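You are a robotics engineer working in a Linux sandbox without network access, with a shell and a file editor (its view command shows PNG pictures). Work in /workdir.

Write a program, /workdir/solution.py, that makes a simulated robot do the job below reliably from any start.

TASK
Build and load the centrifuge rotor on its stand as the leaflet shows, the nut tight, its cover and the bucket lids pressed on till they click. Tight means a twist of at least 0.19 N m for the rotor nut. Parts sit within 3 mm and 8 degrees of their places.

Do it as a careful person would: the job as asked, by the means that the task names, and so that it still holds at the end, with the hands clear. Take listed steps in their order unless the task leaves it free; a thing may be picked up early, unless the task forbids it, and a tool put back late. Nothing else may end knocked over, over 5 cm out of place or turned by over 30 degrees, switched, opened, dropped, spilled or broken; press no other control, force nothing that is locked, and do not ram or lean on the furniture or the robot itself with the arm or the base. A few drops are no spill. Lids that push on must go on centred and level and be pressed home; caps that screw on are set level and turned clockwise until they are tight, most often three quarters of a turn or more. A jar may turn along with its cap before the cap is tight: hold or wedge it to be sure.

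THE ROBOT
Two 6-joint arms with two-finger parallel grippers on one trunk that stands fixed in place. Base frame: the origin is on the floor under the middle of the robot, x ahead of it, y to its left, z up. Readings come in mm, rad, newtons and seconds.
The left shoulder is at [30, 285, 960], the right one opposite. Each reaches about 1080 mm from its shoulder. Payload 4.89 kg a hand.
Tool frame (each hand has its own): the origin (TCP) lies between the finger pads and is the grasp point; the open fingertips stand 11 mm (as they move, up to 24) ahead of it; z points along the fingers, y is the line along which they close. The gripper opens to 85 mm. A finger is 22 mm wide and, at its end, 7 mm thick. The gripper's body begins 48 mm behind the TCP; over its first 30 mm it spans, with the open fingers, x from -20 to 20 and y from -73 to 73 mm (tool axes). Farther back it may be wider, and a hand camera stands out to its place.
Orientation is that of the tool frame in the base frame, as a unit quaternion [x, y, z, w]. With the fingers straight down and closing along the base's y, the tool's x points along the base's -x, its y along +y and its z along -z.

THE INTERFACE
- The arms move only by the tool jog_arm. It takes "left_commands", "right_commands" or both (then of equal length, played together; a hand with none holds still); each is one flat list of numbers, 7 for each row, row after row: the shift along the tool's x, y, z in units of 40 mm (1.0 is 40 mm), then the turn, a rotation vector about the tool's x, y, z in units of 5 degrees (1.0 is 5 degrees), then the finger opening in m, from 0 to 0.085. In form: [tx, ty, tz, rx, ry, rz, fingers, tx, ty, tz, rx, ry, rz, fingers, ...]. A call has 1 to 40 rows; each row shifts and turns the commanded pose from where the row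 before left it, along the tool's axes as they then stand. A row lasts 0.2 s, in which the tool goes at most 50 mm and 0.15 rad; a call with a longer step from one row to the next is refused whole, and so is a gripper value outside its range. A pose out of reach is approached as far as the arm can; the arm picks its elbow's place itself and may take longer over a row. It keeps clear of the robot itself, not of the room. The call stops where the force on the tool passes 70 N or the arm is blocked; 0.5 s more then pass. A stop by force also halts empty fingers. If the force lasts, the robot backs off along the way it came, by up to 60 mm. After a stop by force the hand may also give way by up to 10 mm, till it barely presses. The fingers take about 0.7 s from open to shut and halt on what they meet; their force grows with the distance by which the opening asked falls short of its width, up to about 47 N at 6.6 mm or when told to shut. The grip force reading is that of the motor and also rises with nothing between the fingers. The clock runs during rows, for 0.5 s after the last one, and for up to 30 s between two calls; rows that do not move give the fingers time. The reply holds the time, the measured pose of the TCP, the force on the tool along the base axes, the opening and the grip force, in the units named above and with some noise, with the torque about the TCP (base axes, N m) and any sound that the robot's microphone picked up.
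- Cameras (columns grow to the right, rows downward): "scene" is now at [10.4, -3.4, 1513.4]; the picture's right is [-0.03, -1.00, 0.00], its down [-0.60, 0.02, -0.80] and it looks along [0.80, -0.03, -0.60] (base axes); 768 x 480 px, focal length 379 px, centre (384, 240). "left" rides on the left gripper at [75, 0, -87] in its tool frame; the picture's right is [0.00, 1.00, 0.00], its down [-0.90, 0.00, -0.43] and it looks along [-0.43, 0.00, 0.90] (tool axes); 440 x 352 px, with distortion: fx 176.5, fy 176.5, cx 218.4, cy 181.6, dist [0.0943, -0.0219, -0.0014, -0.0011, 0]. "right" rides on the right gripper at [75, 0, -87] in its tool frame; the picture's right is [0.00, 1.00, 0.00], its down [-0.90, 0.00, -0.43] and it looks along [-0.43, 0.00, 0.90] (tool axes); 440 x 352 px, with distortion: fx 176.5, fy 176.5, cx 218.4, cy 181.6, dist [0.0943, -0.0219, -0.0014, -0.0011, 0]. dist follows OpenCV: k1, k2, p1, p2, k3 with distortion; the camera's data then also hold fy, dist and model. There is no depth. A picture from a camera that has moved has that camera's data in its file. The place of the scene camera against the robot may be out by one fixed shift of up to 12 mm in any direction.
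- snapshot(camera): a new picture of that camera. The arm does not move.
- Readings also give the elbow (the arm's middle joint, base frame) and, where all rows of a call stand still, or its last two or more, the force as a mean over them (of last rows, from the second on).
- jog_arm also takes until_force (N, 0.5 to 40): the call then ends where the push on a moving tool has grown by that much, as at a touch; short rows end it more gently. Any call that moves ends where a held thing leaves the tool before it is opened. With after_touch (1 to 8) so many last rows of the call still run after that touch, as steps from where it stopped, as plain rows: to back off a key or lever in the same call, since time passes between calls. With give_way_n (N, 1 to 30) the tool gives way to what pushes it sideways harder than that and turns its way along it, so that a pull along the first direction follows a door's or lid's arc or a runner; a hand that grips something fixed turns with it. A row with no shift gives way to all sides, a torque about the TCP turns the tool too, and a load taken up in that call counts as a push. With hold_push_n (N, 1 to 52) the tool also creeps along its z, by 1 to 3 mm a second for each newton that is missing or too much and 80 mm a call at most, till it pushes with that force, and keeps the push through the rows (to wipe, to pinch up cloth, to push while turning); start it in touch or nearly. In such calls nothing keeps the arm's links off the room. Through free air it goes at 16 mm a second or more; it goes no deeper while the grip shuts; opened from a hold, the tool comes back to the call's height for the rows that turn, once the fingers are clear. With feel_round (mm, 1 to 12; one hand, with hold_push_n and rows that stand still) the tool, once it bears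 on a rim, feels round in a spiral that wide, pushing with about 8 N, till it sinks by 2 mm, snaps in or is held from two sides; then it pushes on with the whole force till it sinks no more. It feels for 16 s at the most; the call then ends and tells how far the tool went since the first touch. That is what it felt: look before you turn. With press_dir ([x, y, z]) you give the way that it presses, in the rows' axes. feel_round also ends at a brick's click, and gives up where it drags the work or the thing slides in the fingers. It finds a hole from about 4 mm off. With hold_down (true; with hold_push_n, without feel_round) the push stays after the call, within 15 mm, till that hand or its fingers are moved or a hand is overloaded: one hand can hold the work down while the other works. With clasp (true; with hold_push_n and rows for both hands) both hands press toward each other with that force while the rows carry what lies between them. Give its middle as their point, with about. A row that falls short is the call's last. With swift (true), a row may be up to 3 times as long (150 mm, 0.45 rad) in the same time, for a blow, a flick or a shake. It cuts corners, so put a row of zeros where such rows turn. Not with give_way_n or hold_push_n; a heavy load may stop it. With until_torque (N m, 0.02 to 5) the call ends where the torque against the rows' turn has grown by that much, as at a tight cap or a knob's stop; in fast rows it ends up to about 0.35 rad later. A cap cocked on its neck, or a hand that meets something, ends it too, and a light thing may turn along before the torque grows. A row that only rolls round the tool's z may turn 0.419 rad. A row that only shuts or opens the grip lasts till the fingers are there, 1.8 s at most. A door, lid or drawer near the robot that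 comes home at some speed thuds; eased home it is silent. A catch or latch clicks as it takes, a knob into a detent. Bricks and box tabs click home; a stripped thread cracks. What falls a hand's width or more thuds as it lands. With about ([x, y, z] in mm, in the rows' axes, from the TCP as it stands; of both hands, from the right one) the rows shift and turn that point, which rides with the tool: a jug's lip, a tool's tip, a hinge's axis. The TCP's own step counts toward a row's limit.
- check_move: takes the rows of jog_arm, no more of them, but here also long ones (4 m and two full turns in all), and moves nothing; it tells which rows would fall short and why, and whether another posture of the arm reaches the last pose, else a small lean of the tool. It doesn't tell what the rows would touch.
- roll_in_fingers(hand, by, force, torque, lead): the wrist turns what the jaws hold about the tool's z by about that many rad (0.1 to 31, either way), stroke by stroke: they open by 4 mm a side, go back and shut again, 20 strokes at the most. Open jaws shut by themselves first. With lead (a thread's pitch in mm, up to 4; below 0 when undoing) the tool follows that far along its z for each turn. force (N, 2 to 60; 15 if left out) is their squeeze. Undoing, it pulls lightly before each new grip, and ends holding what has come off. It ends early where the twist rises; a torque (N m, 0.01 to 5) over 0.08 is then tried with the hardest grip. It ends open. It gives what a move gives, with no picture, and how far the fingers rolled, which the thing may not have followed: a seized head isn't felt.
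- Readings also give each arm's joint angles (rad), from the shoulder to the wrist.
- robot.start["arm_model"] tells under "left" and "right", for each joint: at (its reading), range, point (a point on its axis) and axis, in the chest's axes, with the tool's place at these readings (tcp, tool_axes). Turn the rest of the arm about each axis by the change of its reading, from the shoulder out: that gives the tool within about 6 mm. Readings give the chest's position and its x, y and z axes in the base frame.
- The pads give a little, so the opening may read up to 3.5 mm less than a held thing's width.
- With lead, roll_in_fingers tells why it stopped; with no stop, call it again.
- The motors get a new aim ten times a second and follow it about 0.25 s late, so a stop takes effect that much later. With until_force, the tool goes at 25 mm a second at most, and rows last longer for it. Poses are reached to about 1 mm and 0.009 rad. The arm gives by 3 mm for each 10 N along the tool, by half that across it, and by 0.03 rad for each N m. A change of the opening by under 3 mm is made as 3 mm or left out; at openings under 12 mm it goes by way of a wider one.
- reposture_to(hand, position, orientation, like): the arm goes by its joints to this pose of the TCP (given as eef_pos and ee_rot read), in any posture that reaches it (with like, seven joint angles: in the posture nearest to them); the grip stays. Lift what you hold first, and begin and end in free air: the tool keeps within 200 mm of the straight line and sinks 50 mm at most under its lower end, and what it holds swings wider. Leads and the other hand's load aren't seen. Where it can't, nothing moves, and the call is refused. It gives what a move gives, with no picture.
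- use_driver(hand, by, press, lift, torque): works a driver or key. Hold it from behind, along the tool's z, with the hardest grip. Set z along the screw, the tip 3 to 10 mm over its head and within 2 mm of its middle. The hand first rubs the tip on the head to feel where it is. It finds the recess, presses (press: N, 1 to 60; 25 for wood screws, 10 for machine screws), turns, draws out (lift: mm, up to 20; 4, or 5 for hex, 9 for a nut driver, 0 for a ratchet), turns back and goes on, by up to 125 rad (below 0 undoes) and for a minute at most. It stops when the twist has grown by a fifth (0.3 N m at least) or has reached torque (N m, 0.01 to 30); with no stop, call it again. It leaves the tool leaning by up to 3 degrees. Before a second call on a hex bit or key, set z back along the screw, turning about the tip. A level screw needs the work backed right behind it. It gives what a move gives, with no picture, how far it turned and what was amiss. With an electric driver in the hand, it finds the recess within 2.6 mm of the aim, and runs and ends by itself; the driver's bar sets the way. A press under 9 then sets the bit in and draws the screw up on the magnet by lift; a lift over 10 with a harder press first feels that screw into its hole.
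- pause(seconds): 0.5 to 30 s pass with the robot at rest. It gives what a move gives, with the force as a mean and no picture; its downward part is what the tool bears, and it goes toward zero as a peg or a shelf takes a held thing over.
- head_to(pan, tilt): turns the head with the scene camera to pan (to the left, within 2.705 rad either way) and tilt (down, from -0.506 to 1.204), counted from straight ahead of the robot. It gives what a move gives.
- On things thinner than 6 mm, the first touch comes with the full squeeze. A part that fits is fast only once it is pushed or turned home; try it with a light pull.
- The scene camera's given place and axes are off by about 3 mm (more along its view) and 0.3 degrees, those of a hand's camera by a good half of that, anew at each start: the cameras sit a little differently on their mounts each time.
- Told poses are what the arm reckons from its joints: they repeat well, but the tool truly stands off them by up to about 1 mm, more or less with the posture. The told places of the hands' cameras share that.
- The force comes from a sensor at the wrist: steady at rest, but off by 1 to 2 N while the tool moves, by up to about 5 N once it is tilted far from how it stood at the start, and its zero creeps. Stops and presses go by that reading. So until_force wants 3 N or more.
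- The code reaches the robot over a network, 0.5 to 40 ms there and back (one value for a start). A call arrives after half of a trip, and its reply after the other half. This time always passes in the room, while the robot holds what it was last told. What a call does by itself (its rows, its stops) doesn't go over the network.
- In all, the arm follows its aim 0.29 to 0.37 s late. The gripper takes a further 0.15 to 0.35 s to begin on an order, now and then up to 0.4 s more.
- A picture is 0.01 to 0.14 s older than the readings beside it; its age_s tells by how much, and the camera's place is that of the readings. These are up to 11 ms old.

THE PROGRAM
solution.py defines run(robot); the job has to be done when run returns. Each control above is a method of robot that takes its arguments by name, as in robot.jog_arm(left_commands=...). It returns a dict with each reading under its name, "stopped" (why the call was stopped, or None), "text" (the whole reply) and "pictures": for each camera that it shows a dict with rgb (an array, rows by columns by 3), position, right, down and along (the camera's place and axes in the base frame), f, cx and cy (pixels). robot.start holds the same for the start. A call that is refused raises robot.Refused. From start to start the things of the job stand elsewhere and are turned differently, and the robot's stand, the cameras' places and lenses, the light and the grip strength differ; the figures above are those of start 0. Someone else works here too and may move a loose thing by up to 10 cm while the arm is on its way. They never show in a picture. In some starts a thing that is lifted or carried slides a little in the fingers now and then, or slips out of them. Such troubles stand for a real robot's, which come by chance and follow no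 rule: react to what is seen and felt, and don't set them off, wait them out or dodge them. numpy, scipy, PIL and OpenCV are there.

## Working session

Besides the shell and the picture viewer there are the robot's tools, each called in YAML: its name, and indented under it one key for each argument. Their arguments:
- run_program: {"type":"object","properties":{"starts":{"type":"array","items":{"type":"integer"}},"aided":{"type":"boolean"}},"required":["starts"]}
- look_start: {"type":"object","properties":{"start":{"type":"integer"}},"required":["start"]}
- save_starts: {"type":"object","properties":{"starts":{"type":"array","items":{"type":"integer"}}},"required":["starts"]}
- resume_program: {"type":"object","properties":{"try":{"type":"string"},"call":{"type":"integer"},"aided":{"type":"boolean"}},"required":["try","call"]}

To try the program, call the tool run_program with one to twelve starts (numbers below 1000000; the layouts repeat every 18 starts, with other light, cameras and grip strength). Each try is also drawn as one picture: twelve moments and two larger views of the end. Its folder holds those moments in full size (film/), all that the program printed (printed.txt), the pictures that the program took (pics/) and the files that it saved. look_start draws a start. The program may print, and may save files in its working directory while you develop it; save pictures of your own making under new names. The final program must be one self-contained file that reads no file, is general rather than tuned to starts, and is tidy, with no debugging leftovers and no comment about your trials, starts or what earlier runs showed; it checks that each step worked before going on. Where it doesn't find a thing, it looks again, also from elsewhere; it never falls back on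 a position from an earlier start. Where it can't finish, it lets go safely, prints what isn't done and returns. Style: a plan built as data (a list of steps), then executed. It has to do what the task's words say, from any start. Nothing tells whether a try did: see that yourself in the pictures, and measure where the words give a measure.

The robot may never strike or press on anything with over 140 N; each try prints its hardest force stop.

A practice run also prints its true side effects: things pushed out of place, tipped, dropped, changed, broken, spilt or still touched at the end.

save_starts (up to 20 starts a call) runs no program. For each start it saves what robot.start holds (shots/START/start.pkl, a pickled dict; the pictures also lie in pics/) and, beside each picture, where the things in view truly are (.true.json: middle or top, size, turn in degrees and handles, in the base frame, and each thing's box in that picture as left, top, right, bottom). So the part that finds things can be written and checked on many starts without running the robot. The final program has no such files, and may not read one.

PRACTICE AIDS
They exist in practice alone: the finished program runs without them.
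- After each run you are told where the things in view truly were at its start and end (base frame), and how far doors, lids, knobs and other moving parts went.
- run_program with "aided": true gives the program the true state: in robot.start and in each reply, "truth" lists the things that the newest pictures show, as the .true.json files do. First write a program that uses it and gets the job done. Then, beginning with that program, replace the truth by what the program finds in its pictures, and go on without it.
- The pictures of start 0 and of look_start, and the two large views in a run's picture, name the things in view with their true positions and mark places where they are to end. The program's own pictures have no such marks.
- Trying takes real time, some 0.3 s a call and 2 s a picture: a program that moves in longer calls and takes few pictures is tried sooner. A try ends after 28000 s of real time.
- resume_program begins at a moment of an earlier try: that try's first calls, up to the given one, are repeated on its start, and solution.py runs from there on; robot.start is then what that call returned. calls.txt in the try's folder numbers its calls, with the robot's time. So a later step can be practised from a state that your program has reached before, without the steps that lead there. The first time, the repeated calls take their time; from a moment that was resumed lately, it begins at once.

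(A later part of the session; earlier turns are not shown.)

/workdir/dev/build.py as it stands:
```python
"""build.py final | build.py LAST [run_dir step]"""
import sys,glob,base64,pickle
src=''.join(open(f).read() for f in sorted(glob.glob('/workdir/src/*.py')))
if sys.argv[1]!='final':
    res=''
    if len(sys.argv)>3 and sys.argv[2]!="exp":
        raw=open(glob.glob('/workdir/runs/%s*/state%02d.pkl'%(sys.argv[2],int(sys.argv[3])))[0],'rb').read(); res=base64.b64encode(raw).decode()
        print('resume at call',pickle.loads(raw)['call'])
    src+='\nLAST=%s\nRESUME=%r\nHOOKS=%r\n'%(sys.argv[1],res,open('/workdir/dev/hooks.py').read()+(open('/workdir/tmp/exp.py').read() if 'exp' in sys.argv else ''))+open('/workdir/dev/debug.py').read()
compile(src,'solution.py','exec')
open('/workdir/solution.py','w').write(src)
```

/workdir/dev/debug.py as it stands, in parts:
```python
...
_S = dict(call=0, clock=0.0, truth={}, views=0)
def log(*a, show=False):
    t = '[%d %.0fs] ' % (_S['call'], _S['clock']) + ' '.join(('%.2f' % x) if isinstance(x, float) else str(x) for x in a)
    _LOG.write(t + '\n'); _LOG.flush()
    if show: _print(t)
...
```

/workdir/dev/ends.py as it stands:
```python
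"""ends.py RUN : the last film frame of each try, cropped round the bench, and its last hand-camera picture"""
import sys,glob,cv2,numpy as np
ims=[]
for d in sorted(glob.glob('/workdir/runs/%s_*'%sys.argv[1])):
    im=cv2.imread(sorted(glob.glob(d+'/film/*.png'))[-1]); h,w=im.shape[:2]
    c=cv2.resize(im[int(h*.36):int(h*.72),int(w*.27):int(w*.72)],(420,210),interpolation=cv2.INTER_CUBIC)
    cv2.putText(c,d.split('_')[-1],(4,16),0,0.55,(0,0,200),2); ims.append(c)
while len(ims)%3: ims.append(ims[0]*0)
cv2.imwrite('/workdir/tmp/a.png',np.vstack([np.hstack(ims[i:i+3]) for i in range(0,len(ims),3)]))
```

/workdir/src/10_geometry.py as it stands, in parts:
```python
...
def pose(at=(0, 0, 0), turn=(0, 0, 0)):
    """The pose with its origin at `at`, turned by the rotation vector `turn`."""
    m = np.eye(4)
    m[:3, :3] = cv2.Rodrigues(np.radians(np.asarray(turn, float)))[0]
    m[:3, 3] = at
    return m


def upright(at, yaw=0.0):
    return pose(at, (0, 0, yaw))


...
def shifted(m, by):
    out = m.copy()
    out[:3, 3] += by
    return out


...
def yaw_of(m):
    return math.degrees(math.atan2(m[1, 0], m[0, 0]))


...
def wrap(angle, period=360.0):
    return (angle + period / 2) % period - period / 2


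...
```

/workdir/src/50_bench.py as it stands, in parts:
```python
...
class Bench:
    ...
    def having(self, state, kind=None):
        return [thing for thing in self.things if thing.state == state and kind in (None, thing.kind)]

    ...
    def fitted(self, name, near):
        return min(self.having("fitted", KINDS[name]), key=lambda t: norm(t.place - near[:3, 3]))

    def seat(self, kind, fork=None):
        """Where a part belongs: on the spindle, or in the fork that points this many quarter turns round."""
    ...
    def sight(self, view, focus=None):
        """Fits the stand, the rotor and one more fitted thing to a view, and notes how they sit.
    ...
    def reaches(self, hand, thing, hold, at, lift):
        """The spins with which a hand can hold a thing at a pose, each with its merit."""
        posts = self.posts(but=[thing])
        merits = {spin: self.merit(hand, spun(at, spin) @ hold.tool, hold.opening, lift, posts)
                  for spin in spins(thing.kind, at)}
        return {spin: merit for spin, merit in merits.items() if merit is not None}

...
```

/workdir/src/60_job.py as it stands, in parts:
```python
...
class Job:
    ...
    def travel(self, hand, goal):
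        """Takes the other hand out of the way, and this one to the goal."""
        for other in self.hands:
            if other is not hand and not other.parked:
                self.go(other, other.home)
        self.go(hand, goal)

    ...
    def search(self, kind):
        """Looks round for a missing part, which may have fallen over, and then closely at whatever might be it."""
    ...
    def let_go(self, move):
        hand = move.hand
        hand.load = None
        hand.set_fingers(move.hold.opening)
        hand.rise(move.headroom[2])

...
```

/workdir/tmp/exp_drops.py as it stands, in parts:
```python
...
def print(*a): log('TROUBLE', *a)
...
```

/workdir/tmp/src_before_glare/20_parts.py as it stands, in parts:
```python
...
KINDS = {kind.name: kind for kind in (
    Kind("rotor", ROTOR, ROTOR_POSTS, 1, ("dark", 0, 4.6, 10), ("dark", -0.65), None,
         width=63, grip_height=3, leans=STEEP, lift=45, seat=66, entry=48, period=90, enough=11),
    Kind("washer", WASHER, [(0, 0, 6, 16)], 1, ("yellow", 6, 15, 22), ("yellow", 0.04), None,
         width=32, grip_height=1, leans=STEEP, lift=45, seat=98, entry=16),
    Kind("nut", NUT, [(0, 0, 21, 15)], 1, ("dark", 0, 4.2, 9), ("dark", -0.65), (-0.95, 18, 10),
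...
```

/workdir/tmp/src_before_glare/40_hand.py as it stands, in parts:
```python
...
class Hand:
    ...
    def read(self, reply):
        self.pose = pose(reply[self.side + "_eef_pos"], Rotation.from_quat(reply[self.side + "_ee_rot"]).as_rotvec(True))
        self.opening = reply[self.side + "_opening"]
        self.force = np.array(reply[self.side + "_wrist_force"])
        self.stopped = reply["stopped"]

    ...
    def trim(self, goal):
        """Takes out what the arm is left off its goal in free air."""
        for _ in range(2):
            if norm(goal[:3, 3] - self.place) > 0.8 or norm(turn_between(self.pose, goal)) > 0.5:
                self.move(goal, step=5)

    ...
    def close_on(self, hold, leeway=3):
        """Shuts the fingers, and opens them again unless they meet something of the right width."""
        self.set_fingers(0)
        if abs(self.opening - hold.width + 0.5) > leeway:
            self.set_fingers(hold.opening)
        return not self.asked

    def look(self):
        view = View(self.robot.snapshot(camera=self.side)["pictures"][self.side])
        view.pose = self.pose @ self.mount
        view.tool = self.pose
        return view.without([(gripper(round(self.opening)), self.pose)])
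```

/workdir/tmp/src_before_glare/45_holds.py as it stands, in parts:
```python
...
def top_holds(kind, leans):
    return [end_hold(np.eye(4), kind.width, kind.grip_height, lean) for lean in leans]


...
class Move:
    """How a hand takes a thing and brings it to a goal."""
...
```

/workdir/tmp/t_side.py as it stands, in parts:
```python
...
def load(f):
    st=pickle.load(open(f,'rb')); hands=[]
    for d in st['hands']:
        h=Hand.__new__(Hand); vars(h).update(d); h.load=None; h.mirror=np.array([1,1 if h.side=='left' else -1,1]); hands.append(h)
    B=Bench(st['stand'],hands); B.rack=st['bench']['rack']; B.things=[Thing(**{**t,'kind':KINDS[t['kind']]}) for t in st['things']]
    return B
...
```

run_program:
  starts: [136,137,138,139,140,141,142,143,144,145,146,147]

```text
start 136: the program ran to its end; ended at 1086 s after 430 calls; force stops 0; side effects: none; picture: runs/064_start136/film.png
truly, at the start (base frame, mm): centrifuge rotor middle [697.0, 284.0, 916.0], turned -80.0 degrees; clamp washer middle [674.0, 68.0, 903.0], turned -97.0 degrees; rotor bucket middle [938.0, -100.0, 939.0], turned -79.0 degrees; tube sleeve middle [835.0, -132.0, 923.0], turned -117.0 degrees; crude oil tube middle [846.0, 369.0, 956.0], turned -61.0 degrees; rotor bucket middle [884.0, -227.0, 939.0], turned -84.0 degrees; tube sleeve middle [764.0, -107.0, 923.0], turned -93.0 degrees; crude oil tube middle [873.0, 320.0, 956.0], turned -61.0 degrees; rotor bucket middle [893.0, -305.0, 939.0], turned -67.0 degrees; tube sleeve middle [759.0, -193.0, 923.0], turned -69.0 degrees; crude oil tube middle [900.0, 271.0, 956.0], turned -61.0 degrees; rotor bucket middle [904.0, -396.0, 939.0], turned -76.0 degrees; tube sleeve middle [718.0, -321.0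, 923.0], turned -104.0 degrees; crude oil tube middle [927.0, 222.0, 956.0], turned -61.0 degrees; rotor nut middle [695.0, 129.0, 910.0], turned -93.0 degrees; nut cover middle [600.0, -57.0, 906.0], turned -124.0 degrees
truly, at the end (base frame, mm): centrifuge rotor middle [820.0, 50.0, 982.0], turned -91.0 degrees; clamp washer middle [820.0, 50.0, 1001.0], turned -97.0 degrees; rotor bucket middle [821.0, 116.0, 961.0], turned -91.0 degrees; rotor bucket middle [819.0, -15.0, 961.0], turned -92.0 degrees; tube sleeve middle [822.0, 117.0, 985.0], turned -68.0 degrees; crude oil tube middle [818.0, -15.0, 979.0], turned -72.0 degrees; rotor bucket middle [886.0, 50.0, 961.0], turned -1.0 degrees; tube sleeve middle [818.0, -15.0, 985.0], turned -64.0 degrees; crude oil tube middle [822.0, 117.0, 979.0], turned -62.0 degrees; rotor bucket middle [755.0, 51.0, 961.0], turned -1.0 degrees; rotor nut middle [820.0, 50.0, 1015.0], turned -96.0 degrees; nut cover middle [820.0, 50.0, 1025.0], turned -113.0 degrees; bucket lid middle [886.0, 50.0, 1014.0], turned -97.0 degrees; bucket lid middle [821.0, 116.0, 1014.0], turned -68.0 degrees; bucket lid middle [819.0, -15.0, 1014.0], turned -55.0 degrees; bucket lid middle [755.0, 51.0, 1014.0], turned -57.0 degrees
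cover: the cover is not where it was
The rotor is built and loaded.

start 137: the program ran to its end; ended at 1222 s after 473 calls; force stops 0; side effects: none; picture: runs/064_start137/film.png
truly, at the start (base frame, mm): centrifuge rotor middle [705.0, 308.0, 916.0], turned -104.0 degrees; clamp washer middle [644.0, 88.0, 903.0], turned -87.0 degrees; rotor bucket middle [871.0, -99.0, 939.0], turned -72.0 degrees; tube sleeve middle [692.0, -36.0, 923.0], turned -71.0 degrees; crude oil tube middle [891.0, 369.0, 956.0], turned -101.0 degrees; rotor bucket middle [879.0, -215.0, 939.0], turned -115.0 degrees; tube sleeve middle [660.0, -189.0, 923.0], turned -56.0 degrees; crude oil tube middle [881.0, 314.0, 956.0], turned -101.0 degrees; rotor bucket middle [991.0, -262.0, 939.0], turned -82.0 degrees; tube sleeve middle [879.0, -295.0, 923.0], turned -66.0 degrees; crude oil tube middle [871.0, 259.0, 956.0], turned -101.0 degrees; rotor bucket middle [1002.0, -359.0, 939.0], turned -136.0 degrees; tube sleeve middle [776.0, -321.0, 923.0], turned -89.0 degrees; crude oil tube middle [860.0, 204.0, 956.0], turned -101.0 degrees; rotor nut middle [720.0, 164.0, 910.0], turned -121.0 degrees; nut cover middle [671.0, 25.0, 906.0], turned -103.0 degrees
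truly, at the end (base frame, mm): centrifuge rotor middle [820.0, 50.0, 982.0], turned -89.0 degrees; clamp washer middle [820.0, 50.0, 1001.0], turned -97.0 degrees; rotor bucket middle [886.0, 51.0, 961.0], turned 1.0 degrees; crude oil tube middle [753.0, 47.0, 979.0], turned -130.0 degrees; rotor bucket middle [818.0, 117.0, 961.0], turned -89.0 degrees; crude oil tube middle [821.0, -17.0, 979.0], turned -171.0 degrees; rotor bucket middle [820.0, -16.0, 961.0], turned -89.0 degrees; tube sleeve middle [820.0, -17.0, 985.0], turned -44.0 degrees; rotor bucket middle [754.0, 48.0, 961.0], turned -179.0 degrees; tube sleeve middle [753.0, 48.0, 985.0], turned -68.0 degrees; rotor nut middle [820.0, 50.0, 1015.0], turned -120.0 degrees; nut cover middle [820.0, 50.0, 1025.0], turned -93.0 degrees; bucket lid middle [818.0, 117.0, 1014.0], turned -100.0 degrees; bucket lid middle [886.0, 51.0, 1014.0], turned -59.0 degrees; bucket lid middle [820.0, -16.0, 1014.0], turned -30.0 degrees; bucket lid middle [754.0, 48.0, 1014.0], turned -62.0 degrees
bucket for fork 3: it has slipped out of the fingers
The rotor is built and loaded.

start 138: the program ran to its end; ended at 1362 s after 513 calls; force stops 0; side effects: none; picture: runs/064_start138/film.png
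truly, at the start (base frame, mm): centrifuge rotor middle [692.0, 266.0, 916.0], turned -66.0 degrees; clamp washer middle [684.0, 123.0, 903.0], turned -81.0 degrees; rotor bucket middle [862.0, -137.0, 939.0], turned -77.0 degrees; tube sleeve middle [695.0, -149.0, 923.0], turned -101.0 degrees; crude oil tube middle [870.0, 445.0, 956.0], turned -96.0 degrees; rotor bucket middle [954.0, -192.0, 939.0], turned -108.0 degrees; tube sleeve middle [769.0, -190.0, 923.0], turned -116.0 degrees; crude oil tube middle [864.0, 390.0, 956.0], turned -96.0 degrees; rotor bucket middle [932.0, -280.0, 939.0], turned -122.0 degrees; tube sleeve middle [850.0, -270.0, 923.0], turned -78.0 degrees; crude oil tube middle [858.0, 334.0, 956.0], turned -96.0 degrees; rotor bucket middle [911.0, -411.0, 939.0], turned -122.0 degrees; tube sleeve middle [819.0, -343.0, 923.0], turned -112.0 degrees; crude oil tube middle [852.0, 278.0, 956.0], turned -96.0 degrees; rotor nut middle [628.0, 48.0, 910.0], turned -60.0 degrees; nut cover middle [693.0, 34.0, 906.0], turned -70.0 degrees
truly, at the end (base frame, mm): centrifuge rotor middle [820.0, 50.0, 982.0], turned -91.0 degrees; clamp washer middle [820.0, 50.0, 1001.0], turned -82.0 degrees; rotor bucket middle [886.0, 49.0, 961.0], turned -1.0 degrees; crude oil tube middle [817.0, -15.0, 979.0], turned -168.0 degrees; rotor bucket middle [820.0, 117.0, 961.0], turned -91.0 degrees; crude oil tube middle [753.0, 52.0, 979.0], turned -127.0 degrees; rotor bucket middle [818.0, -16.0, 961.0], turned -90.0 degrees; tube sleeve middle [818.0, -15.0, 985.0], turned -58.0 degrees; rotor bucket middle [754.0, 51.0, 961.0], turned -1.0 degrees; tube sleeve middle [753.0, 51.0, 985.0], turned -133.0 degrees; rotor nut middle [820.0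, 50.0, 1015.0], turned -51.0 degrees; nut cover middle [820.0, 50.0, 1025.0], turned -50.0 degrees; bucket lid middle [886.0, 49.0, 1014.0], turned -97.0 degrees; bucket lid middle [820.0, 117.0, 1014.0], turned -60.0 degrees; bucket lid middle [818.0, -15.0, 1014.0], turned -62.0 degrees; bucket lid middle [754.0, 51.0, 1014.0], turned -89.0 degrees
bucket for fork 0: it has slipped out of the fingers
sleeve for fork 2: it has slipped out of the fingers
The rotor is built and loaded.

start 139: the program ran to its end; ended at 1121 s after 436 calls; force stops 0; side effects: none; picture: runs/064_start139/film.png
truly, at the start (base frame, mm): centrifuge rotor middle [693.0, 269.0, 916.0], turned -103.0 degrees; clamp washer middle [690.0, 42.0, 903.0], turned -94.0 degrees; rotor bucket middle [878.0, -120.0, 939.0], turned -46.0 degrees; tube sleeve middle [752.0, -125.0, 923.0], turned -114.0 degrees; crude oil tube middle [873.0, 395.0, 956.0], turned -67.0 degrees; rotor bucket middle [844.0, -205.0, 939.0], turned -104.0 degrees; tube sleeve middle [740.0, -228.0, 923.0], turned -100.0 degrees; crude oil tube middle [894.0, 343.0, 956.0], turned -67.0 degrees; rotor bucket middle [840.0, -275.0, 939.0], turned -89.0 degrees; tube sleeve middle [738.0, -314.0, 923.0], turned -104.0 degrees; crude oil tube middle [915.0, 292.0, 956.0], turned -67.0 degrees; rotor bucket middle [872.0, -398.0, 939.0], turned -101.0 degrees; tube sleeve middle [762.0, -425.0, 923.0], turned -74.0 degrees; crude oil tube middle [937.0, 240.0, 956.0], turned -67.0 degrees; rotor nut middle [727.0, -56.0, 910.0], turned -121.0 degrees; nut cover middle [659.0, -42.0, 906.0], turned -95.0 degrees
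truly, at the end (base frame, mm): centrifuge rotor middle [820.0, 50.0, 982.0], turned -91.0 degrees; clamp washer middle [820.0, 50.0, 1001.0], turned -103.0 degrees; rotor bucket middle [886.0, 50.0, 961.0], turned -1.0 degrees; crude oil tube middle [752.0, 50.0, 979.0], turned -98.0 degrees; rotor bucket middle [821.0, 117.0, 961.0], turned -91.0 degrees; tube sleeve middle [819.0, -17.0, 985.0], turned -91.0 degrees; rotor bucket middle [819.0, -16.0, 961.0], turned -91.0 degrees; crude oil tube middle [818.0, -17.0, 979.0], turned -88.0 degrees; rotor bucket middle [753.0, 50.0, 961.0], turned -1.0 degrees; tube sleeve middle [753.0, 50.0, 985.0], turned -34.0 degrees; rotor nut middle [820.0, 50.0, 1015.0], turned -50.0 degrees; nut cover middle [820.0, 50.0, 1025.0], turned -125.0 degrees; bucket lid middle [821.0, 117.0, 1014.0], turned -78.0 degrees; bucket lid middle [886.0, 50.0, 1014.0], turned -67.0 degrees; bucket lid middle [819.0, -16.0, 1014.0], turned -108.0 degrees; bucket lid middle [753.0, 50.0, 1014.0], turned -97.0 degrees
tube for fork 3: it has slipped out of the fingers
The rotor is built and loaded.

start 140: the program ran to its end; ended at 1099 s after 423 calls; force stops 0; side effects: none; picture: runs/064_start140/film.png
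truly, at the start (base frame, mm): centrifuge rotor middle [672.0, 288.0, 916.0], turned -88.0 degrees; clamp washer middle [596.0, 62.0, 903.0], turned -90.0 degrees; rotor bucket middle [873.0, -113.0, 939.0], turned -57.0 degrees; tube sleeve middle [684.0, -73.0, 923.0], turned -84.0 degrees; crude oil tube middle [855.0, 396.0, 956.0], turned -69.0 degrees; rotor bucket middle [973.0, -183.0, 939.0], turned -126.0 degrees; tube sleeve middle [763.0, -87.0, 923.0], turned -100.0 degrees; crude oil tube middle [875.0, 343.0, 956.0], turned -69.0 degrees; rotor bucket middle [932.0, -266.0, 939.0], turned -80.0 degrees; tube sleeve middle [770.0, -305.0, 923.0], turned -89.0 degrees; crude oil tube middle [894.0, 291.0, 956.0], turned -69.0 degrees; rotor bucket middle [843.0, -262.0, 939.0], turned -111.0 degrees; tube sleeve middle [869.0, -402.0, 923.0], turned -111.0 degrees; crude oil tube middle [914.0, 238.0, 956.0], turned -69.0 degrees; rotor nut middle [731.0, 163.0, 910.0], turned -83.0 degrees; nut cover middle [648.0, -15.0, 906.0], turned -61.0 degrees
truly, at the end (base frame, mm): centrifuge rotor middle [820.0, 50.0, 982.0], turned -90.0 degrees; clamp washer middle [820.0, 50.0, 1001.0], turned -98.0 degrees; rotor bucket middle [886.0, 51.0, 961.0], turned 0.0 degrees; crude oil tube middle [753.0, 52.0, 979.0], turned -100.0 degrees; rotor bucket middle [821.0, 117.0, 961.0], turned -90.0 degrees; crude oil tube middle [819.0, -15.0, 979.0], turned -81.0 degrees; rotor bucket middle [753.0, 51.0, 961.0], turned 0.0 degrees; tube sleeve middle [819.0, -16.0, 985.0], turned -70.0 degrees; rotor bucket middle [819.0, -16.0, 961.0], turned -90.0 degrees; tube sleeve middle [753.0, 51.0, 985.0], turned -70.0 degrees; rotor nut middle [820.0, 50.0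, 1015.0], turned -83.0 degrees; nut cover middle [820.0, 50.0, 1025.0], turned -50.0 degrees; bucket lid middle [886.0, 51.0, 1014.0], turned -73.0 degrees; bucket lid middle [821.0, 117.0, 1014.0], turned -73.0 degrees; bucket lid middle [819.0, -16.0, 1014.0], turned -102.0 degrees; bucket lid middle [753.0, 51.0, 1014.0], turned -35.0 degrees
The rotor is built and loaded.

start 141: the program ran to its end; ended at 1086 s after 416 calls; force stops 0; side effects: none; picture: runs/064_start141/film.png
truly, at the start (base frame, mm): centrifuge rotor middle [705.0, 310.0, 916.0], turned -91.0 degrees; clamp washer middle [613.0, 159.0, 903.0], turned -102.0 degrees; rotor bucket middle [894.0, -114.0, 939.0], turned -67.0 degrees; tube sleeve middle [800.0, -87.0, 923.0], turned -68.0 degrees; crude oil tube middle [856.0, 458.0, 956.0], turned -85.0 degrees; rotor bucket middle [841.0, -206.0, 939.0], turned -104.0 degrees; tube sleeve middle [720.0, -212.0, 923.0], turned -94.0 degrees; crude oil tube middle [860.0, 402.0, 956.0], turned -85.0 degrees; rotor bucket middle [878.0, -293.0, 939.0], turned -117.0 degrees; tube sleeve middle [760.0, -279.0, 923.0], turned -93.0 degrees; crude oil tube middle [864.0, 346.0, 956.0], turned -85.0 degrees; rotor bucket middle [958.0, -385.0, 939.0], turned -87.0 degrees; tube sleeve middle [758.0, -411.0, 923.0], turned -57.0 degrees; crude oil tube middle [869.0, 291.0, 956.0], turned -85.0 degrees; rotor nut middle [670.0, 56.0, 910.0], turned -82.0 degrees; nut cover middle [597.0, -13.0, 906.0], turned -100.0 degrees
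truly, at the end (base frame, mm): centrifuge rotor middle [820.0, 50.0, 982.0], turned -90.0 degrees; clamp washer middle [820.0, 50.0, 1001.0], turned -95.0 degrees; rotor bucket middle [886.0, 50.0, 961.0], turned 0.0 degrees; crude oil tube middle [754.0, 48.0, 979.0], turned -115.0 degrees; rotor bucket middle [820.0, -16.0, 961.0], turned -89.0 degrees; rotor bucket middle [820.0, 116.0, 961.0], turned -89.0 degrees; rotor bucket middle [754.0, 49.0, 961.0], turned 1.0 degrees; tube sleeve middle [754.0, 49.0, 985.0], turned -21.0 degrees; rotor nut middle [820.0, 50.0, 1015.0], turned -80.0 degrees; nut cover middle [820.0, 50.0, 1025.0], turned -80.0 degrees; bucket lid middle [820.0, 116.0, 1014.0], turned -93.0 degrees; bucket lid middle [886.0, 50.0, 1014.0], turned -86.0 degrees; bucket lid middle [820.0, -16.0, 1014.0], turned -113.0 degrees; bucket lid middle [754.0, 49.0, 1014.0], turned -54.0 degrees
The rotor is built and loaded.

start 142: the program ran to its end; ended at 1060 s after 424 calls; force stops 0; side effects: none; picture: runs/064_start142/film.png
truly, at the start (base frame, mm): centrifuge rotor middle [740.0, 271.0, 916.0], turned -83.0 degrees; clamp washer middle [654.0, 72.0, 903.0], turned -85.0 degrees; rotor bucket middle [860.0, -139.0, 939.0], turned -120.0 degrees; tube sleeve middle [781.0, -83.0, 923.0], turned -85.0 degrees; crude oil tube middle [886.0, 365.0, 956.0], turned -79.0 degrees; rotor bucket middle [951.0, -201.0, 939.0], turned -82.0 degrees; tube sleeve middle [757.0, -203.0, 923.0], turned -74.0 degrees; crude oil tube middle [897.0, 310.0, 956.0], turned -79.0 degrees; rotor bucket middle [883.0, -291.0, 939.0], turned -81.0 degrees; tube sleeve middle [747.0, -272.0, 923.0], turned -114.0 degrees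; crude oil tube middle [907.0, 255.0, 956.0], turned -79.0 degrees; rotor bucket middle [978.0, -315.0, 939.0], turned -125.0 degrees; tube sleeve middle [767.0, -366.0, 923.0], turned -107.0 degrees; crude oil tube middle [918.0, 200.0, 956.0], turned -79.0 degrees; rotor nut middle [684.0, -1.0, 910.0], turned -111.0 degrees; nut cover middle [610.0, -64.0, 906.0], turned -94.0 degrees
truly, at the end (base frame, mm): centrifuge rotor middle [820.0, 50.0, 982.0], turned -90.0 degrees; clamp washer middle [820.0, 50.0, 1001.0], turned -86.0 degrees; rotor bucket middle [886.0, 50.0, 961.0], turned 179.0 degrees; crude oil tube middle [753.0, 52.0, 979.0], turned -109.0 degrees; rotor bucket middle [754.0, 51.0, 961.0], turned 0.0 degrees; rotor bucket middle [820.0, -15.0, 961.0], turned -90.0 degrees; tube sleeve middle [820.0, -15.0, 985.0], turned -90.0 degrees; crude oil tube middle [820.0, -15.0, 979.0], turned -99.0 degrees; rotor bucket middle [821.0, 117.0, 961.0], turned -90.0 degrees; tube sleeve middle [754.0, 52.0, 985.0], turned -67.0 degrees; rotor nut middle [820.0, 50.0, 1015.0], turned -108.0 degrees; nut cover middle [820.0, 50.0, 1025.0], turned -83.0 degrees; bucket lid middle [821.0, 117.0, 1014.0], turned -84.0 degrees; bucket lid middle [886.0, 50.0, 1014.0], turned -48.0 degrees; bucket lid middle [820.0, -15.0, 1014.0], turned -36.0 degrees; bucket lid middle [754.0, 51.0, 1014.0], turned -71.0 degrees
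The rotor is built and loaded.

start 143: the program ran to its end; ended at 1057 s after 424 calls; force stops 0; side effects: none; picture: runs/064_start143/film.png
truly, at the start (base frame, mm): centrifuge rotor middle [676.0, 283.0, 916.0], turned -87.0 degrees; clamp washer middle [610.0, 138.0, 903.0], turned -95.0 degrees; rotor bucket middle [850.0, -126.0, 939.0], turned -110.0 degrees; tube sleeve middle [688.0, -34.0, 923.0], turned -85.0 degrees; crude oil tube middle [941.0, 393.0, 956.0], turned -108.0 degrees; rotor bucket middle [904.0, -223.0, 939.0], turned -85.0 degrees; tube sleeve middle [712.0, -236.0, 923.0], turned -95.0 degrees; crude oil tube middle [924.0, 340.0, 956.0], turned -108.0 degrees; rotor bucket middle [899.0, -295.0, 939.0], turned -99.0 degrees; tube sleeve middle [800.0, -235.0, 923.0], turned -96.0 degrees; crude oil tube middle [907.0, 286.0, 956.0], turned -108.0 degrees; rotor bucket middle [852.0, -375.0, 939.0], turned -59.0 degrees; tube sleeve middle [693.0, -394.0, 923.0], turned -89.0 degrees; crude oil tube middle [889.0, 233.0, 956.0], turned -108.0 degrees; rotor nut middle [692.0, 85.0, 910.0], turned -77.0 degrees; nut cover middle [628.0, 42.0, 906.0], turned -107.0 degrees
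truly, at the end (base frame, mm): centrifuge rotor middle [820.0, 50.0, 982.0], turned -90.0 degrees; clamp washer middle [820.0, 50.0, 1001.0], turned -98.0 degrees; rotor bucket middle [820.0, 116.0, 961.0], turned -90.0 degrees; crude oil tube middle [752.0, 51.0, 979.0], turned -138.0 degrees; rotor bucket middle [820.0, -15.0, 961.0], turned -90.0 degrees; tube sleeve middle [819.0, -15.0, 985.0], turned -87.0 degrees; crude oil tube middle [819.0, -15.0, 979.0], turned -167.0 degrees; rotor bucket middle [753.0, 51.0, 961.0], turned 0.0 degrees; rotor bucket middle [886.0, 50.0, 961.0], turned 0.0 degrees; tube sleeve middle [753.0, 51.0, 985.0], turned -25.0 degrees; rotor nut middle [820.0, 50.0, 1015.0], turned -78.0 degrees; nut cover middle [820.0, 50.0, 1025.0], turned -108.0 degrees; bucket lid middle [820.0, 116.0, 1014.0], turned -62.0 degrees; bucket lid middle [886.0, 50.0, 1014.0], turned -58.0 degrees; bucket lid middle [820.0, -15.0, 1014.0], turned -76.0 degrees; bucket lid middle [753.0, 51.0, 1014.0], turned -84.0 degrees
lid for fork 3: the lid is not where it was
The rotor is built and loaded.

start 144: the program ran to its end; ended at 1125 s after 439 calls; force stops 0; side effects: none; picture: runs/064_start144/film.png
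truly, at the start (base frame, mm): centrifuge rotor middle [693.0, 324.0, 916.0], turned -81.0 degrees; clamp washer middle [697.0, 80.0, 903.0], turned -97.0 degrees; rotor bucket middle [967.0, -128.0, 939.0], turned -112.0 degrees; tube sleeve middle [868.0, -181.0, 923.0], turned -119.0 degrees; crude oil tube middle [854.0, 449.0, 956.0], turned -67.0 degrees; rotor bucket middle [977.0, -231.0, 939.0], turned -100.0 degrees; tube sleeve middle [789.0, -131.0, 923.0], turned -98.0 degrees; crude oil tube middle [876.0, 397.0, 956.0], turned -67.0 degrees; rotor bucket middle [931.0, -310.0, 939.0], turned -95.0 degrees; tube sleeve middle [823.0, -263.0, 923.0], turned -91.0 degrees; crude oil tube middle [898.0, 346.0, 956.0], turned -67.0 degrees; rotor bucket middle [847.0, -429.0, 939.0], turned -113.0 degrees; tube sleeve middle [746.0, -260.0, 923.0], turned -100.0 degrees; crude oil tube middle [920.0, 295.0, 956.0], turned -67.0 degrees; rotor nut middle [736.0, 168.0, 910.0], turned -83.0 degrees; nut cover middle [717.0, -48.0, 906.0], turned -66.0 degrees
truly, at the end (base frame, mm): centrifuge rotor middle [820.0, 50.0, 982.0], turned -90.0 degrees; clamp washer middle [820.0, 50.0, 1001.0], turned -98.0 degrees; rotor bucket middle [820.0, 116.0, 961.0], turned -91.0 degrees; tube sleeve middle [820.0, 116.0, 985.0], turned -90.0 degrees; rotor bucket middle [753.0, 51.0, 961.0], turned 0.0 degrees; crude oil tube middle [821.0, -16.0, 979.0], turned -78.0 degrees; rotor bucket middle [886.0, 50.0, 961.0], turned 0.0 degrees; crude oil tube middle [820.0, 117.0, 979.0], turned -66.0 degrees; rotor bucket middle [820.0, -16.0, 961.0], turned -91.0 degrees; tube sleeve middle [820.0, -16.0, 985.0], turned -78.0 degrees; rotor nut middle [820.0,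 50.0, 1015.0], turned -82.0 degrees; nut cover middle [820.0, 50.0, 1025.0], turned -106.0 degrees; bucket lid middle [886.0, 50.0, 1014.0], turned -75.0 degrees; bucket lid middle [820.0, -16.0, 1014.0], turned -98.0 degrees; bucket lid middle [820.0, 116.0, 1014.0], turned -120.0 degrees; bucket lid middle [753.0, 51.0, 1014.0], turned -66.0 degrees
lid for fork 0: the fingers missed the lid
lid for fork 0: the lid is not where it was
The rotor is built and loaded.

start 145: the program ran to its end; ended at 1278 s after 489 calls; force stops 0; side effects: none; picture: runs/064_start145/film.png
truly, at the start (base frame, mm): centrifuge rotor middle [665.0, 289.0, 916.0], turned -86.0 degrees; clamp washer middle [606.0, 89.0, 903.0], turned -59.0 degrees; rotor bucket middle [880.0, -78.0, 939.0], turned -86.0 degrees; tube sleeve middle [822.0, -144.0, 923.0], turned -68.0 degrees; crude oil tube middle [847.0, 357.0, 956.0], turned -73.0 degrees; rotor bucket middle [877.0, -214.0, 939.0], turned -91.0 degrees; tube sleeve middle [791.0, -206.0, 923.0], turned -90.0 degrees; crude oil tube middle [863.0, 303.0, 956.0], turned -73.0 degrees; rotor bucket middle [973.0, -292.0, 939.0], turned -92.0 degrees; tube sleeve middle [825.0, -284.0, 923.0], turned -83.0 degrees; crude oil tube middle [879.0, 250.0, 956.0], turned -73.0 degrees; rotor bucket middle [929.0, -365.0, 939.0], turned -101.0 degrees; tube sleeve middle [827.0, -428.0, 923.0], turned -93.0 degrees; crude oil tube middle [896.0, 196.0, 956.0], turned -73.0 degrees; rotor nut middle [696.0, 68.0, 910.0], turned -68.0 degrees; nut cover middle [583.0, 10.0, 906.0], turned -92.0 degrees
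truly, at the end (base frame, mm): centrifuge rotor middle [820.0, 50.0, 982.0], turned -90.0 degrees; clamp washer middle [820.0, 50.0, 1001.0], turned -52.0 degrees; rotor bucket middle [820.0, 117.0, 961.0], turned -90.0 degrees; tube sleeve middle [818.0, -16.0, 985.0], turned 49.0 degrees; crude oil tube middle [754.0, 51.0, 979.0], turned -103.0 degrees; rotor bucket middle [886.0, 50.0, 961.0], turned -1.0 degrees; crude oil tube middle [818.0, -17.0, 979.0], turned -74.0 degrees; rotor bucket middle [755.0, 51.0, 961.0], turned 0.0 degrees; rotor bucket middle [819.0, -16.0, 961.0], turned -90.0 degrees; tube sleeve middle [755.0, 51.0, 985.0], turned -64.0 degrees; rotor nut middle [820.0, 50.0, 1015.0], turned -67.0 degrees; nut cover middle [820.0, 50.0, 1025.0], turned -79.0 degrees; bucket lid middle [886.0, 50.0, 1014.0], turned -40.0 degrees; bucket lid middle [820.0, 116.0, 1014.0], turned -84.0 degrees; bucket lid middle [819.0, -16.0, 1014.0], turned -71.0 degrees; bucket lid middle [755.0, 51.0, 1014.0], turned -98.0 degrees
sleeve for fork 0: it has slipped out of the fingers
The rotor is built and loaded.

start 146: the program ran to its end; ended at 1058 s after 423 calls; force stops 0; side effects: none; picture: runs/064_start146/film.png
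truly, at the start (base frame, mm): centrifuge rotor middle [691.0, 295.0, 916.0], turned -85.0 degrees; clamp washer middle [755.0, 165.0, 903.0], turned -90.0 degrees; rotor bucket middle [928.0, -133.0, 939.0], turned -121.0 degrees; tube sleeve middle [827.0, -141.0, 923.0], turned -84.0 degrees; crude oil tube middle [862.0, 414.0, 956.0], turned -79.0 degrees; rotor bucket middle [854.0, -237.0, 939.0], turned -89.0 degrees; tube sleeve middle [766.0, -184.0, 923.0], turned -93.0 degrees; crude oil tube middle [872.0, 359.0, 956.0], turned -79.0 degrees; rotor bucket middle [977.0, -269.0, 939.0], turned -98.0 degrees; tube sleeve middle [706.0, -313.0, 923.0], turned -111.0 degrees; crude oil tube middle [883.0, 304.0, 956.0], turned -79.0 degrees; rotor bucket middle [860.0, -342.0, 939.0], turned -122.0 degrees; tube sleeve middle [728.0, -413.0, 923.0], turned -103.0 degrees; crude oil tube middle [893.0, 249.0, 956.0], turned -79.0 degrees; rotor nut middle [594.0, 56.0, 910.0], turned -110.0 degrees; nut cover middle [621.0, -84.0, 906.0], turned -89.0 degrees
truly, at the end (base frame, mm): centrifuge rotor middle [820.0, 50.0, 982.0], turned -91.0 degrees; clamp washer middle [820.0, 50.0, 1001.0], turned -52.0 degrees; rotor bucket middle [886.0, 49.0, 961.0], turned 178.0 degrees; crude oil tube middle [755.0, 53.0, 979.0], turned -110.0 degrees; rotor bucket middle [818.0, -15.0, 961.0], turned -91.0 degrees; crude oil tube middle [817.0, -15.0, 979.0], turned -80.0 degrees; rotor bucket middle [755.0, 52.0, 961.0], turned -1.0 degrees; tube sleeve middle [818.0, -15.0, 985.0], turned -89.0 degrees; rotor bucket middle [822.0, 115.0, 961.0], turned -91.0 degrees; tube sleeve middle [755.0, 53.0, 985.0], turned -72.0 degrees; rotor nut middle [820.0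, 50.0, 1015.0], turned -110.0 degrees; nut cover middle [820.0, 50.0, 1025.0], turned -79.0 degrees; bucket lid middle [886.0, 49.0, 1014.0], turned -78.0 degrees; bucket lid middle [822.0, 115.0, 1014.0], turned -78.0 degrees; bucket lid middle [818.0, -15.0, 1014.0], turned -113.0 degrees; bucket lid middle [755.0, 52.0, 1014.0], turned -88.0 degrees
The rotor is built and loaded.

start 147: the program ran to its end; ended at 1091 s after 429 calls; force stops 0; side effects: none; picture: runs/064_start147/film.png
truly, at the start (base frame, mm): centrifuge rotor middle [710.0, 344.0, 916.0], turned -73.0 degrees; clamp washer middle [686.0, 159.0, 903.0], turned -124.0 degrees; rotor bucket middle [858.0, -100.0, 939.0], turned -106.0 degrees; tube sleeve middle [760.0, -139.0, 923.0], turned -99.0 degrees; crude oil tube middle [864.0, 390.0, 956.0], turned -64.0 degrees; rotor bucket middle [962.0, -198.0, 939.0], turned -69.0 degrees; tube sleeve middle [773.0, -226.0, 923.0], turned -94.0 degrees; crude oil tube middle [888.0, 339.0, 956.0], turned -64.0 degrees; rotor bucket middle [858.0, -215.0, 939.0], turned -107.0 degrees; tube sleeve middle [841.0, -300.0, 923.0], turned -63.0 degrees; crude oil tube middle [913.0, 289.0, 956.0], turned -64.0 degrees; rotor bucket middle [951.0, -410.0, 939.0], turned -122.0 degrees; tube sleeve middle [721.0, -417.0, 923.0], turned -101.0 degrees; crude oil tube middle [937.0, 238.0, 957.0], turned -64.0 degrees; rotor nut middle [647.0, 67.0, 910.0], turned -72.0 degrees; nut cover middle [661.0, -24.0, 906.0], turned -83.0 degrees
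truly, at the end (base frame, mm): centrifuge rotor middle [820.0, 50.0, 982.0], turned -91.0 degrees; clamp washer middle [820.0, 50.0, 1001.0], turned -133.0 degrees; rotor bucket middle [821.0, 117.0, 961.0], turned -91.0 degrees; crude oil tube middle [755.0, 52.0, 979.0], turned -94.0 degrees; rotor bucket middle [886.0, 50.0, 961.0], turned -1.0 degrees; tube sleeve middle [819.0, -17.0, 985.0], turned -86.0 degrees; rotor bucket middle [819.0, -17.0, 961.0], turned -91.0 degrees; crude oil tube middle [819.0, -17.0, 979.0], turned -86.0 degrees; rotor bucket middle [755.0, 51.0, 961.0], turned 179.0 degrees; tube sleeve middle [755.0, 51.0, 985.0], turned -62.0 degrees; rotor nut middle [820.0, 50.0, 1015.0], turned -70.0 degrees; nut cover middle [820.0, 50.0, 1025.0], turned -63.0 degrees; bucket lid middle [886.0, 50.0, 1014.0], turned -91.0 degrees; bucket lid middle [821.0, 117.0, 1014.0], turned -67.0 degrees; bucket lid middle [755.0, 51.0, 1014.0], turned -54.0 degrees; bucket lid middle [819.0, -17.0, 1014.0], turned -66.0 degrees
The rotor is built and loaded.
```

```bash
cd /workdir; cmp solution.py runs/064_start136/solution.py && cmp solution.py old/final_063.py && echo "same file"; python3 dev/ends.py 064; for d in runs/063_* runs/064_*; do echo "$(basename $d): $(tr '\n' '|' < $d/printed.txt)"; done
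```

```text
same file
063_start124: The rotor is built and loaded.|
063_start125: washer: the washer is not where it was|The rotor is built and loaded.|
063_start126: cover: the cover is not where it was|The rotor is built and loaded.|
063_start127: The rotor is built and loaded.|
063_start128: The rotor is built and loaded.|
063_start129: washer: the washer is not where it was|The rotor is built and loaded.|
063_start130: cover: the cover is not where it was|cover: it has slipped out of the fingers|bucket for fork 0: it has slipped out of the fingers|bucket for fork 3: the fingers missed the bucket|bucket for fork 3: the bucket is not where it was|The rotor is built and loaded.|
063_start131: bucket for fork 0: the bucket is not where it was|The rotor is built and loaded.|
063_start132: tube for fork 1: it has slipped out of the fingers|The rotor is built and loaded.|
063_start133: washer: the washer is not where it was|The rotor is built and loaded.|
063_start134: The rotor is built and loaded.|
063_start135: The rotor is built and loaded.|
064_start136: cover: the cover is not where it was|The rotor is built and loaded.|
064_start137: bucket for fork 3: it has slipped out of the fingers|The rotor is built and loaded.|
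064_start138: bucket for fork 0: it has slipped out of the fingers|sleeve for fork 2: it has slipped out of the fingers|The rotor is built and loaded.|
064_start139: tube for fork 3: it has slipped out of the fingers|The rotor is built and loaded.|
064_start140: The rotor is built and loaded.|
064_start141: The rotor is built and loaded.|
064_start142: The rotor is built and loaded.|
064_start143: lid for fork 3: the lid is not where it was|The rotor is built and loaded.|
064_start144: lid for fork 0: the fingers missed the lid|lid for fork 0: the lid is not where it was|The rotor is built and loaded.|
064_start145: sleeve for fork 0: it has slipped out of the fingers|The rotor is built and loaded.|
064_start146: The rotor is built and loaded.|
064_start147: The rotor is built and loaded.|
```

View /workdir/tmp/a.png

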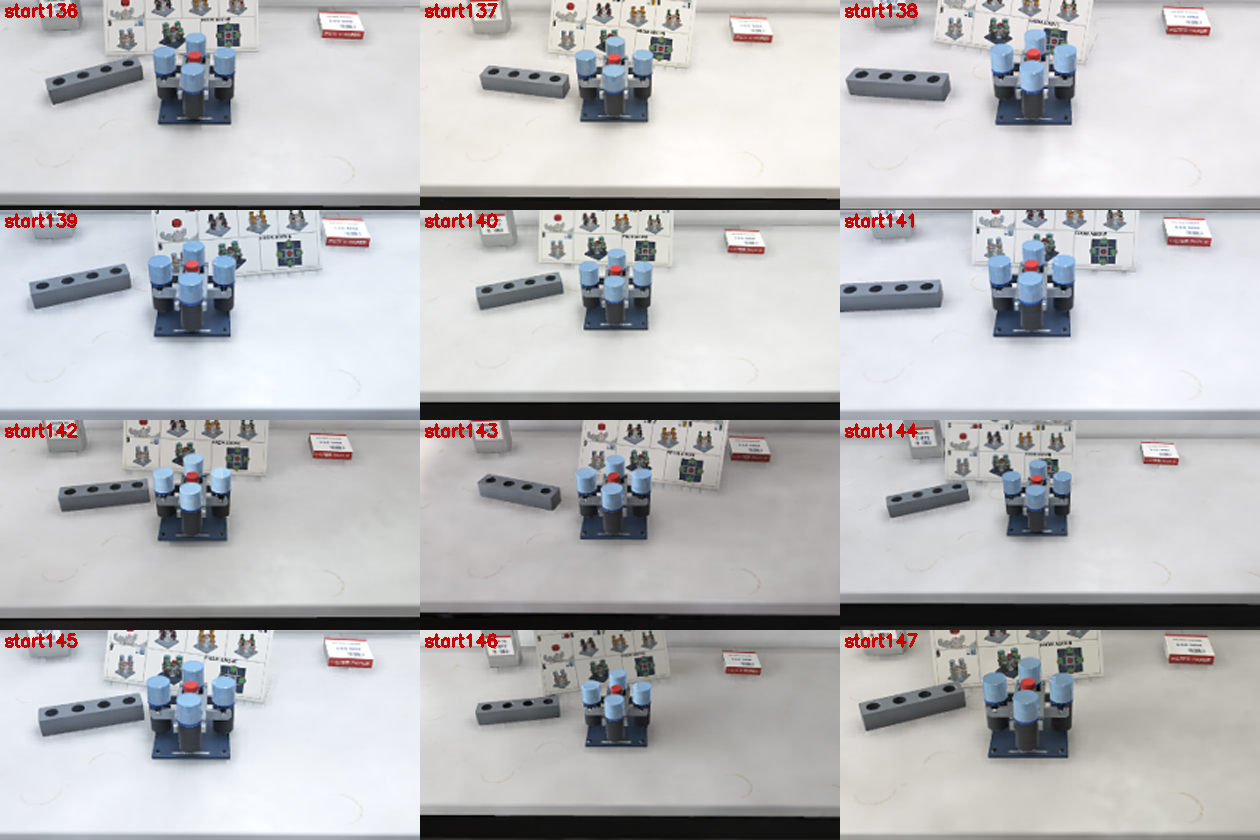

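```bash
cd /workdir && for d in runs/062_*; do echo "== $d"; python3 - "$d" <<'EOF'
import sys,re
L=open(sys.argv[1]+'/log.txt').read().splitlines()
out=[]
for l in L:
    if '] stand ' in l: print(l[:70])
    m=re.search(r'\] STEP (\d+) (\w+)',l)
    if m: out.append('| %s'%m.group(2)[:3])
    m=re.search(r'sight .* rotor \[(-?[\d.]+)\]',l)
    if m: out.append(m.group(1))
    if "'until_force': 8" in l and out and 'lid' in [o for o in out if o.startswith('|')][-1] and re.search(r'jog_arm . [1-5] ',l): out.append('TURN')
print(' '.join(out))
EOF
done; ls shots | head -3; python3 - <<'EOF'
import json,glob
f=sorted(glob.glob('/workdir/shots/*/pics/*scene*.true.json'))[0]
t=json.load(open(f)); t=t if isinstance(t,list) else t.get('things',t)
print(f); print(json.dumps(t)[:900])
EOF
```

```text
== runs/062_start112
[27 76s] stand [820.68  50.21 899.69] yaw 0.2 tilt 0.0 [('sleeve', [77
| rot -0.3 | was -0.3 -0.3 | nut -0.3 -0.1 | cov -0.1 -0.1 | buc 0.0 0.0 | buc 0.2 1.5 | buc 1.8 0.7 | buc 0.5 0.6 | sle 0.7 0.6 | sle 0.6 0.6 | sle 0.7 0.8 | sle 0.4 -0.1 | tub 0.1 0.2 | tub 0.3 -0.1 | tub -0.1 -0.1 | tub -0.1 -0.2 | lid -0.1 0.1 | lid 0.1 0.3 | lid 0.4 0.4 | lid -0.3 -0.5
== runs/062_start29
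[54 173s] stand [821.09  49.82 899.64] yaw 0.0 tilt 0.0 [('sleeve', [7
| rot -0.8 | was -0.6 -0.7 | nut -0.8 -0.7 -0.5 -0.8 | cov -0.7 -0.6 | buc -0.7 -0.7 -0.5 -1.6 | buc -1.3 -1.5 | buc -1.2 -1.2 | buc -1.8 -1.9 | sle -1.8 -1.9 | sle -1.9 -2.4 | sle -2.1 -1.7 | sle -1.7 -1.9 | tub -1.8 -1.7 | tub -1.7 -1.8 | tub -1.5 -1.5 | tub -1.9 -1.2 | lid -1.2 -0.6 | lid -0.5 -0.2 | lid 0.1 -1.1 | lid -1.5 TURN 0.7
== runs/062_start41
[27 76s] stand [821.12  49.84 899.67] yaw 0.1 tilt 0.0 [('sleeve', [76
| rot -0.1 | was -0.1 -0.1 | nut -0.1 -0.1 | cov -0.1 0.2 | buc 0.4 1.6 | buc 0.9 0.4 | buc 0.6 0.6 | buc 0.5 -0.3 | sle -0.5 0.1 | sle -0.0 -0.1 | sle 0.3 0.1 | sle -0.4 0.3 | tub -0.0 -0.7 | tub -0.6 -0.9 | tub -0.9 -0.6 | tub -1.1 -0.7 | lid -0.7 -0.8 | lid -0.6 -0.3 | lid -0.1 -0.7 | lid -1.3 -1.5
== runs/062_start52
[42 134s] stand [820.85  49.88 899.6 ] yaw 0.0 tilt 0.0 [('sleeve', [7
| rot 0.1 | was 0.2 0.1 | nut 0.2 0.1 | cov 0.3 0.2 | buc -0.2 -0.7 | buc -0.2 -0.9 | buc -0.9 -0.5 | buc -0.4 -0.5 | sle -0.3 -0.2 | sle -0.4 -0.4 | sle -0.1 0.1 | sle -0.0 0.5 | tub 1.1 0.4 | tub 0.7 0.0 | tub 0.5 0.7 | tub 0.6 0.8 | lid 0.6 0.2 | lid 0.8 0.5 | lid -0.1 -0.4 | lid -0.5 -0.3
== runs/062_start55
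[27 76s] stand [820.97  50.43 901.24] yaw 0.0 tilt 0.0 [('sleeve', [82
| rot -0.1 | was -0.1 -0.1 -0.4 -0.1 | nut -0.0 -0.3 | cov -0.3 -0.1 | buc -0.0 -0.0 | buc 0.2 0.1 | buc 0.3 -0.1 | buc -0.2 -0.4 | sle -0.3 -0.2 | sle -0.3 -0.4 | sle -0.2 -0.4 | sle -0.5 -0.3 | tub -0.4 -0.4 -0.4 | tub -0.4 -0.5 | tub -0.5 -0.3 | tub -0.4 -0.2 | lid -0.5 -0.4 | lid -0.3 0.0 | lid -0.0 -0.6 | lid -1.1 -0.7
== runs/062_start59
[42 131s] stand [820.91  50.63 899.99] yaw -0.1 tilt 0.0 [('sleeve', [
| rot -0.2 | was -0.1 -0.2 | nut 0.0 -0.1 | cov -0.1 -0.0 | buc 0.3 1.3 | buc 0.8 0.8 | buc 0.7 0.9 | buc 0.9 1.3 | sle 0.5 1.3 | sle 1.2 1.3 | sle 1.4 1.4 | sle 1.0 1.4 | tub 1.0 1.0 | tub 1.2 1.0 | tub 1.1 1.0 | tub 1.0 1.0 | lid 1.0 1.3 | lid 1.4 1.7 | lid 1.8 TURN -0.9 | lid -0.9 -0.7
0
1
10
/workdir/shots/0/pics/000_scene.true.json
[{"name": "centrifuge rotor", "centre": [693.0, 324.0, 916.0], "size": [164.0, 164.0, 32.0], "yaw": -81.0, "tilt": 0, "foot_top_z": [900.0, 932.0], "box": [196, 244, 272, 298]}, {"name": "clamp washer", "centre": [697.0, 80.0, 903.0], "size": [32.0, 32.0, 6.0], "yaw": -97.0, "tilt": 0, "foot_top_z": [900.0, 906.0], "box": [333, 263, 346, 274]}, {"name": "rotor bucket", "centre": [967.0, -128.0, 939.0], "size": [45.0, 62.0, 78.0], "yaw": -112.0, "tilt": 0, "foot_top_z": [900.0, 978.0], "box": [407, 181, 423, 211]}, {"name": "tube sleeve", "centre": [868.0, -181.0, 923.0], "size": [41.0, 41.0, 47.0], "yaw": -119.0, "tilt": 0, "foot_top_z": [900.0, 947.0], "box": [430, 208, 445, 230]}, {"name": "crude oil tube", "centre": [854.0, 449.0, 956.0], "size": [30.0, 30.0, 105.0], "yaw": -67.0, "tilt": 0, "foot_top_z": [904.0, 1009.0], "box": [188, 197, 208, 225]}, {"name": "rotor bucket", "centre"
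```

View /workdir/start0/pics/000_scene.png

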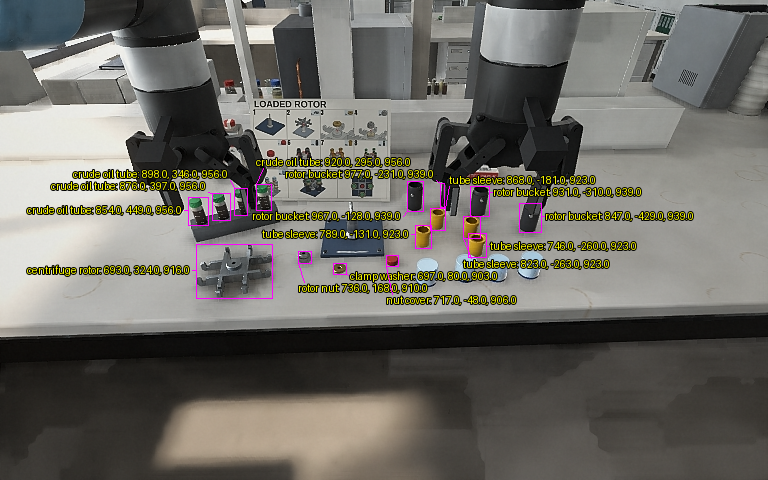

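```bash
cd /workdir && cat dev/sub.py; cat > tmp/exp.py <<'EOF'

def _tw(truth, name):
    out = []
    for t in truth:
        if t['name'] == name:
            d = np.array(t['centre'][:2]) - [820, 50]
            out.append(round(wrap(math.degrees(math.atan2(d[1], d[0])), 90), 1))
    return out
def experiment(job, robot, left, right):
    bench, kind = job.bench, KINDS['lid']
    lid, spindle = bench.fitted('lid', bench.seat(kind, 2)), bench.stand[:3, 3]
    lids = bench.having('fitted', kind)
    def measure(hand, tag):
        view = hand.look()
        sup = [bench.sight(view, l)[1] for l in lids]
        offs = [wrap(math.degrees(math.atan2(*(l.place - spindle)[1::-1])) - yaw_of(bench.stand), 90) for l in lids]
        rot = wrap(yaw_of(bench.fitted('rotor', bench.stand).pose) - yaw_of(bench.stand), 90)
        tr = _tw(_S['truth'], 'bucket lid')
        log(tag, 'est', np.round(offs, 1), 'mean %.2f rotor %.2f' % (np.mean(offs), rot), 'sup', np.round(sup, 2), '| true', tr, 'mean %.2f' % np.mean(tr or [99]), show=True)
        return float(np.mean(offs))
    for hand in (right, left):
        aim = upright(lid.place, yaw_of(bench.stand))
        log(hand.side, [(l, bench.reaches(hand, lid, h, aim, kind.lift).get(0)) for l, h in zip(kind.leans, top_holds(kind, kind.leans))][::2], show=True)
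        hold = top_holds(kind, (16,))[0]
        move = Move(hand, lid, hold, 0, aim, aim @ hold.tool, 0)
        hand.asked = hold.opening
        for extra in (0, 0, 2.0, 0, 0, -1.5, 0, 0):
            job.travel(hand, shifted(move.setting, move.headroom))
            off = measure(hand, 'x%.1f' % extra)
            move.setting = upright(spindle, extra - off) @ pose(-spindle) @ move.setting
            hand.move(move.setting, step=5, until_force=6); hand.trim(move.setting)
            hand.close_on(hold)
            job.let_go(move)
        measure(hand, 'end')
    log('clicks', job.clicks, show=True)
EOF
python3 dev/build.py 20 062_start41 20 exp
```

```text
def sub(f,a,b):
    f='/workdir/src/'+f if '/' not in f else f
    s=open(f).read(); assert s.count(a)==1,(f,s.count(a),a); open(f,'w').write(s.replace(a,b,1))
resume at call 425
```

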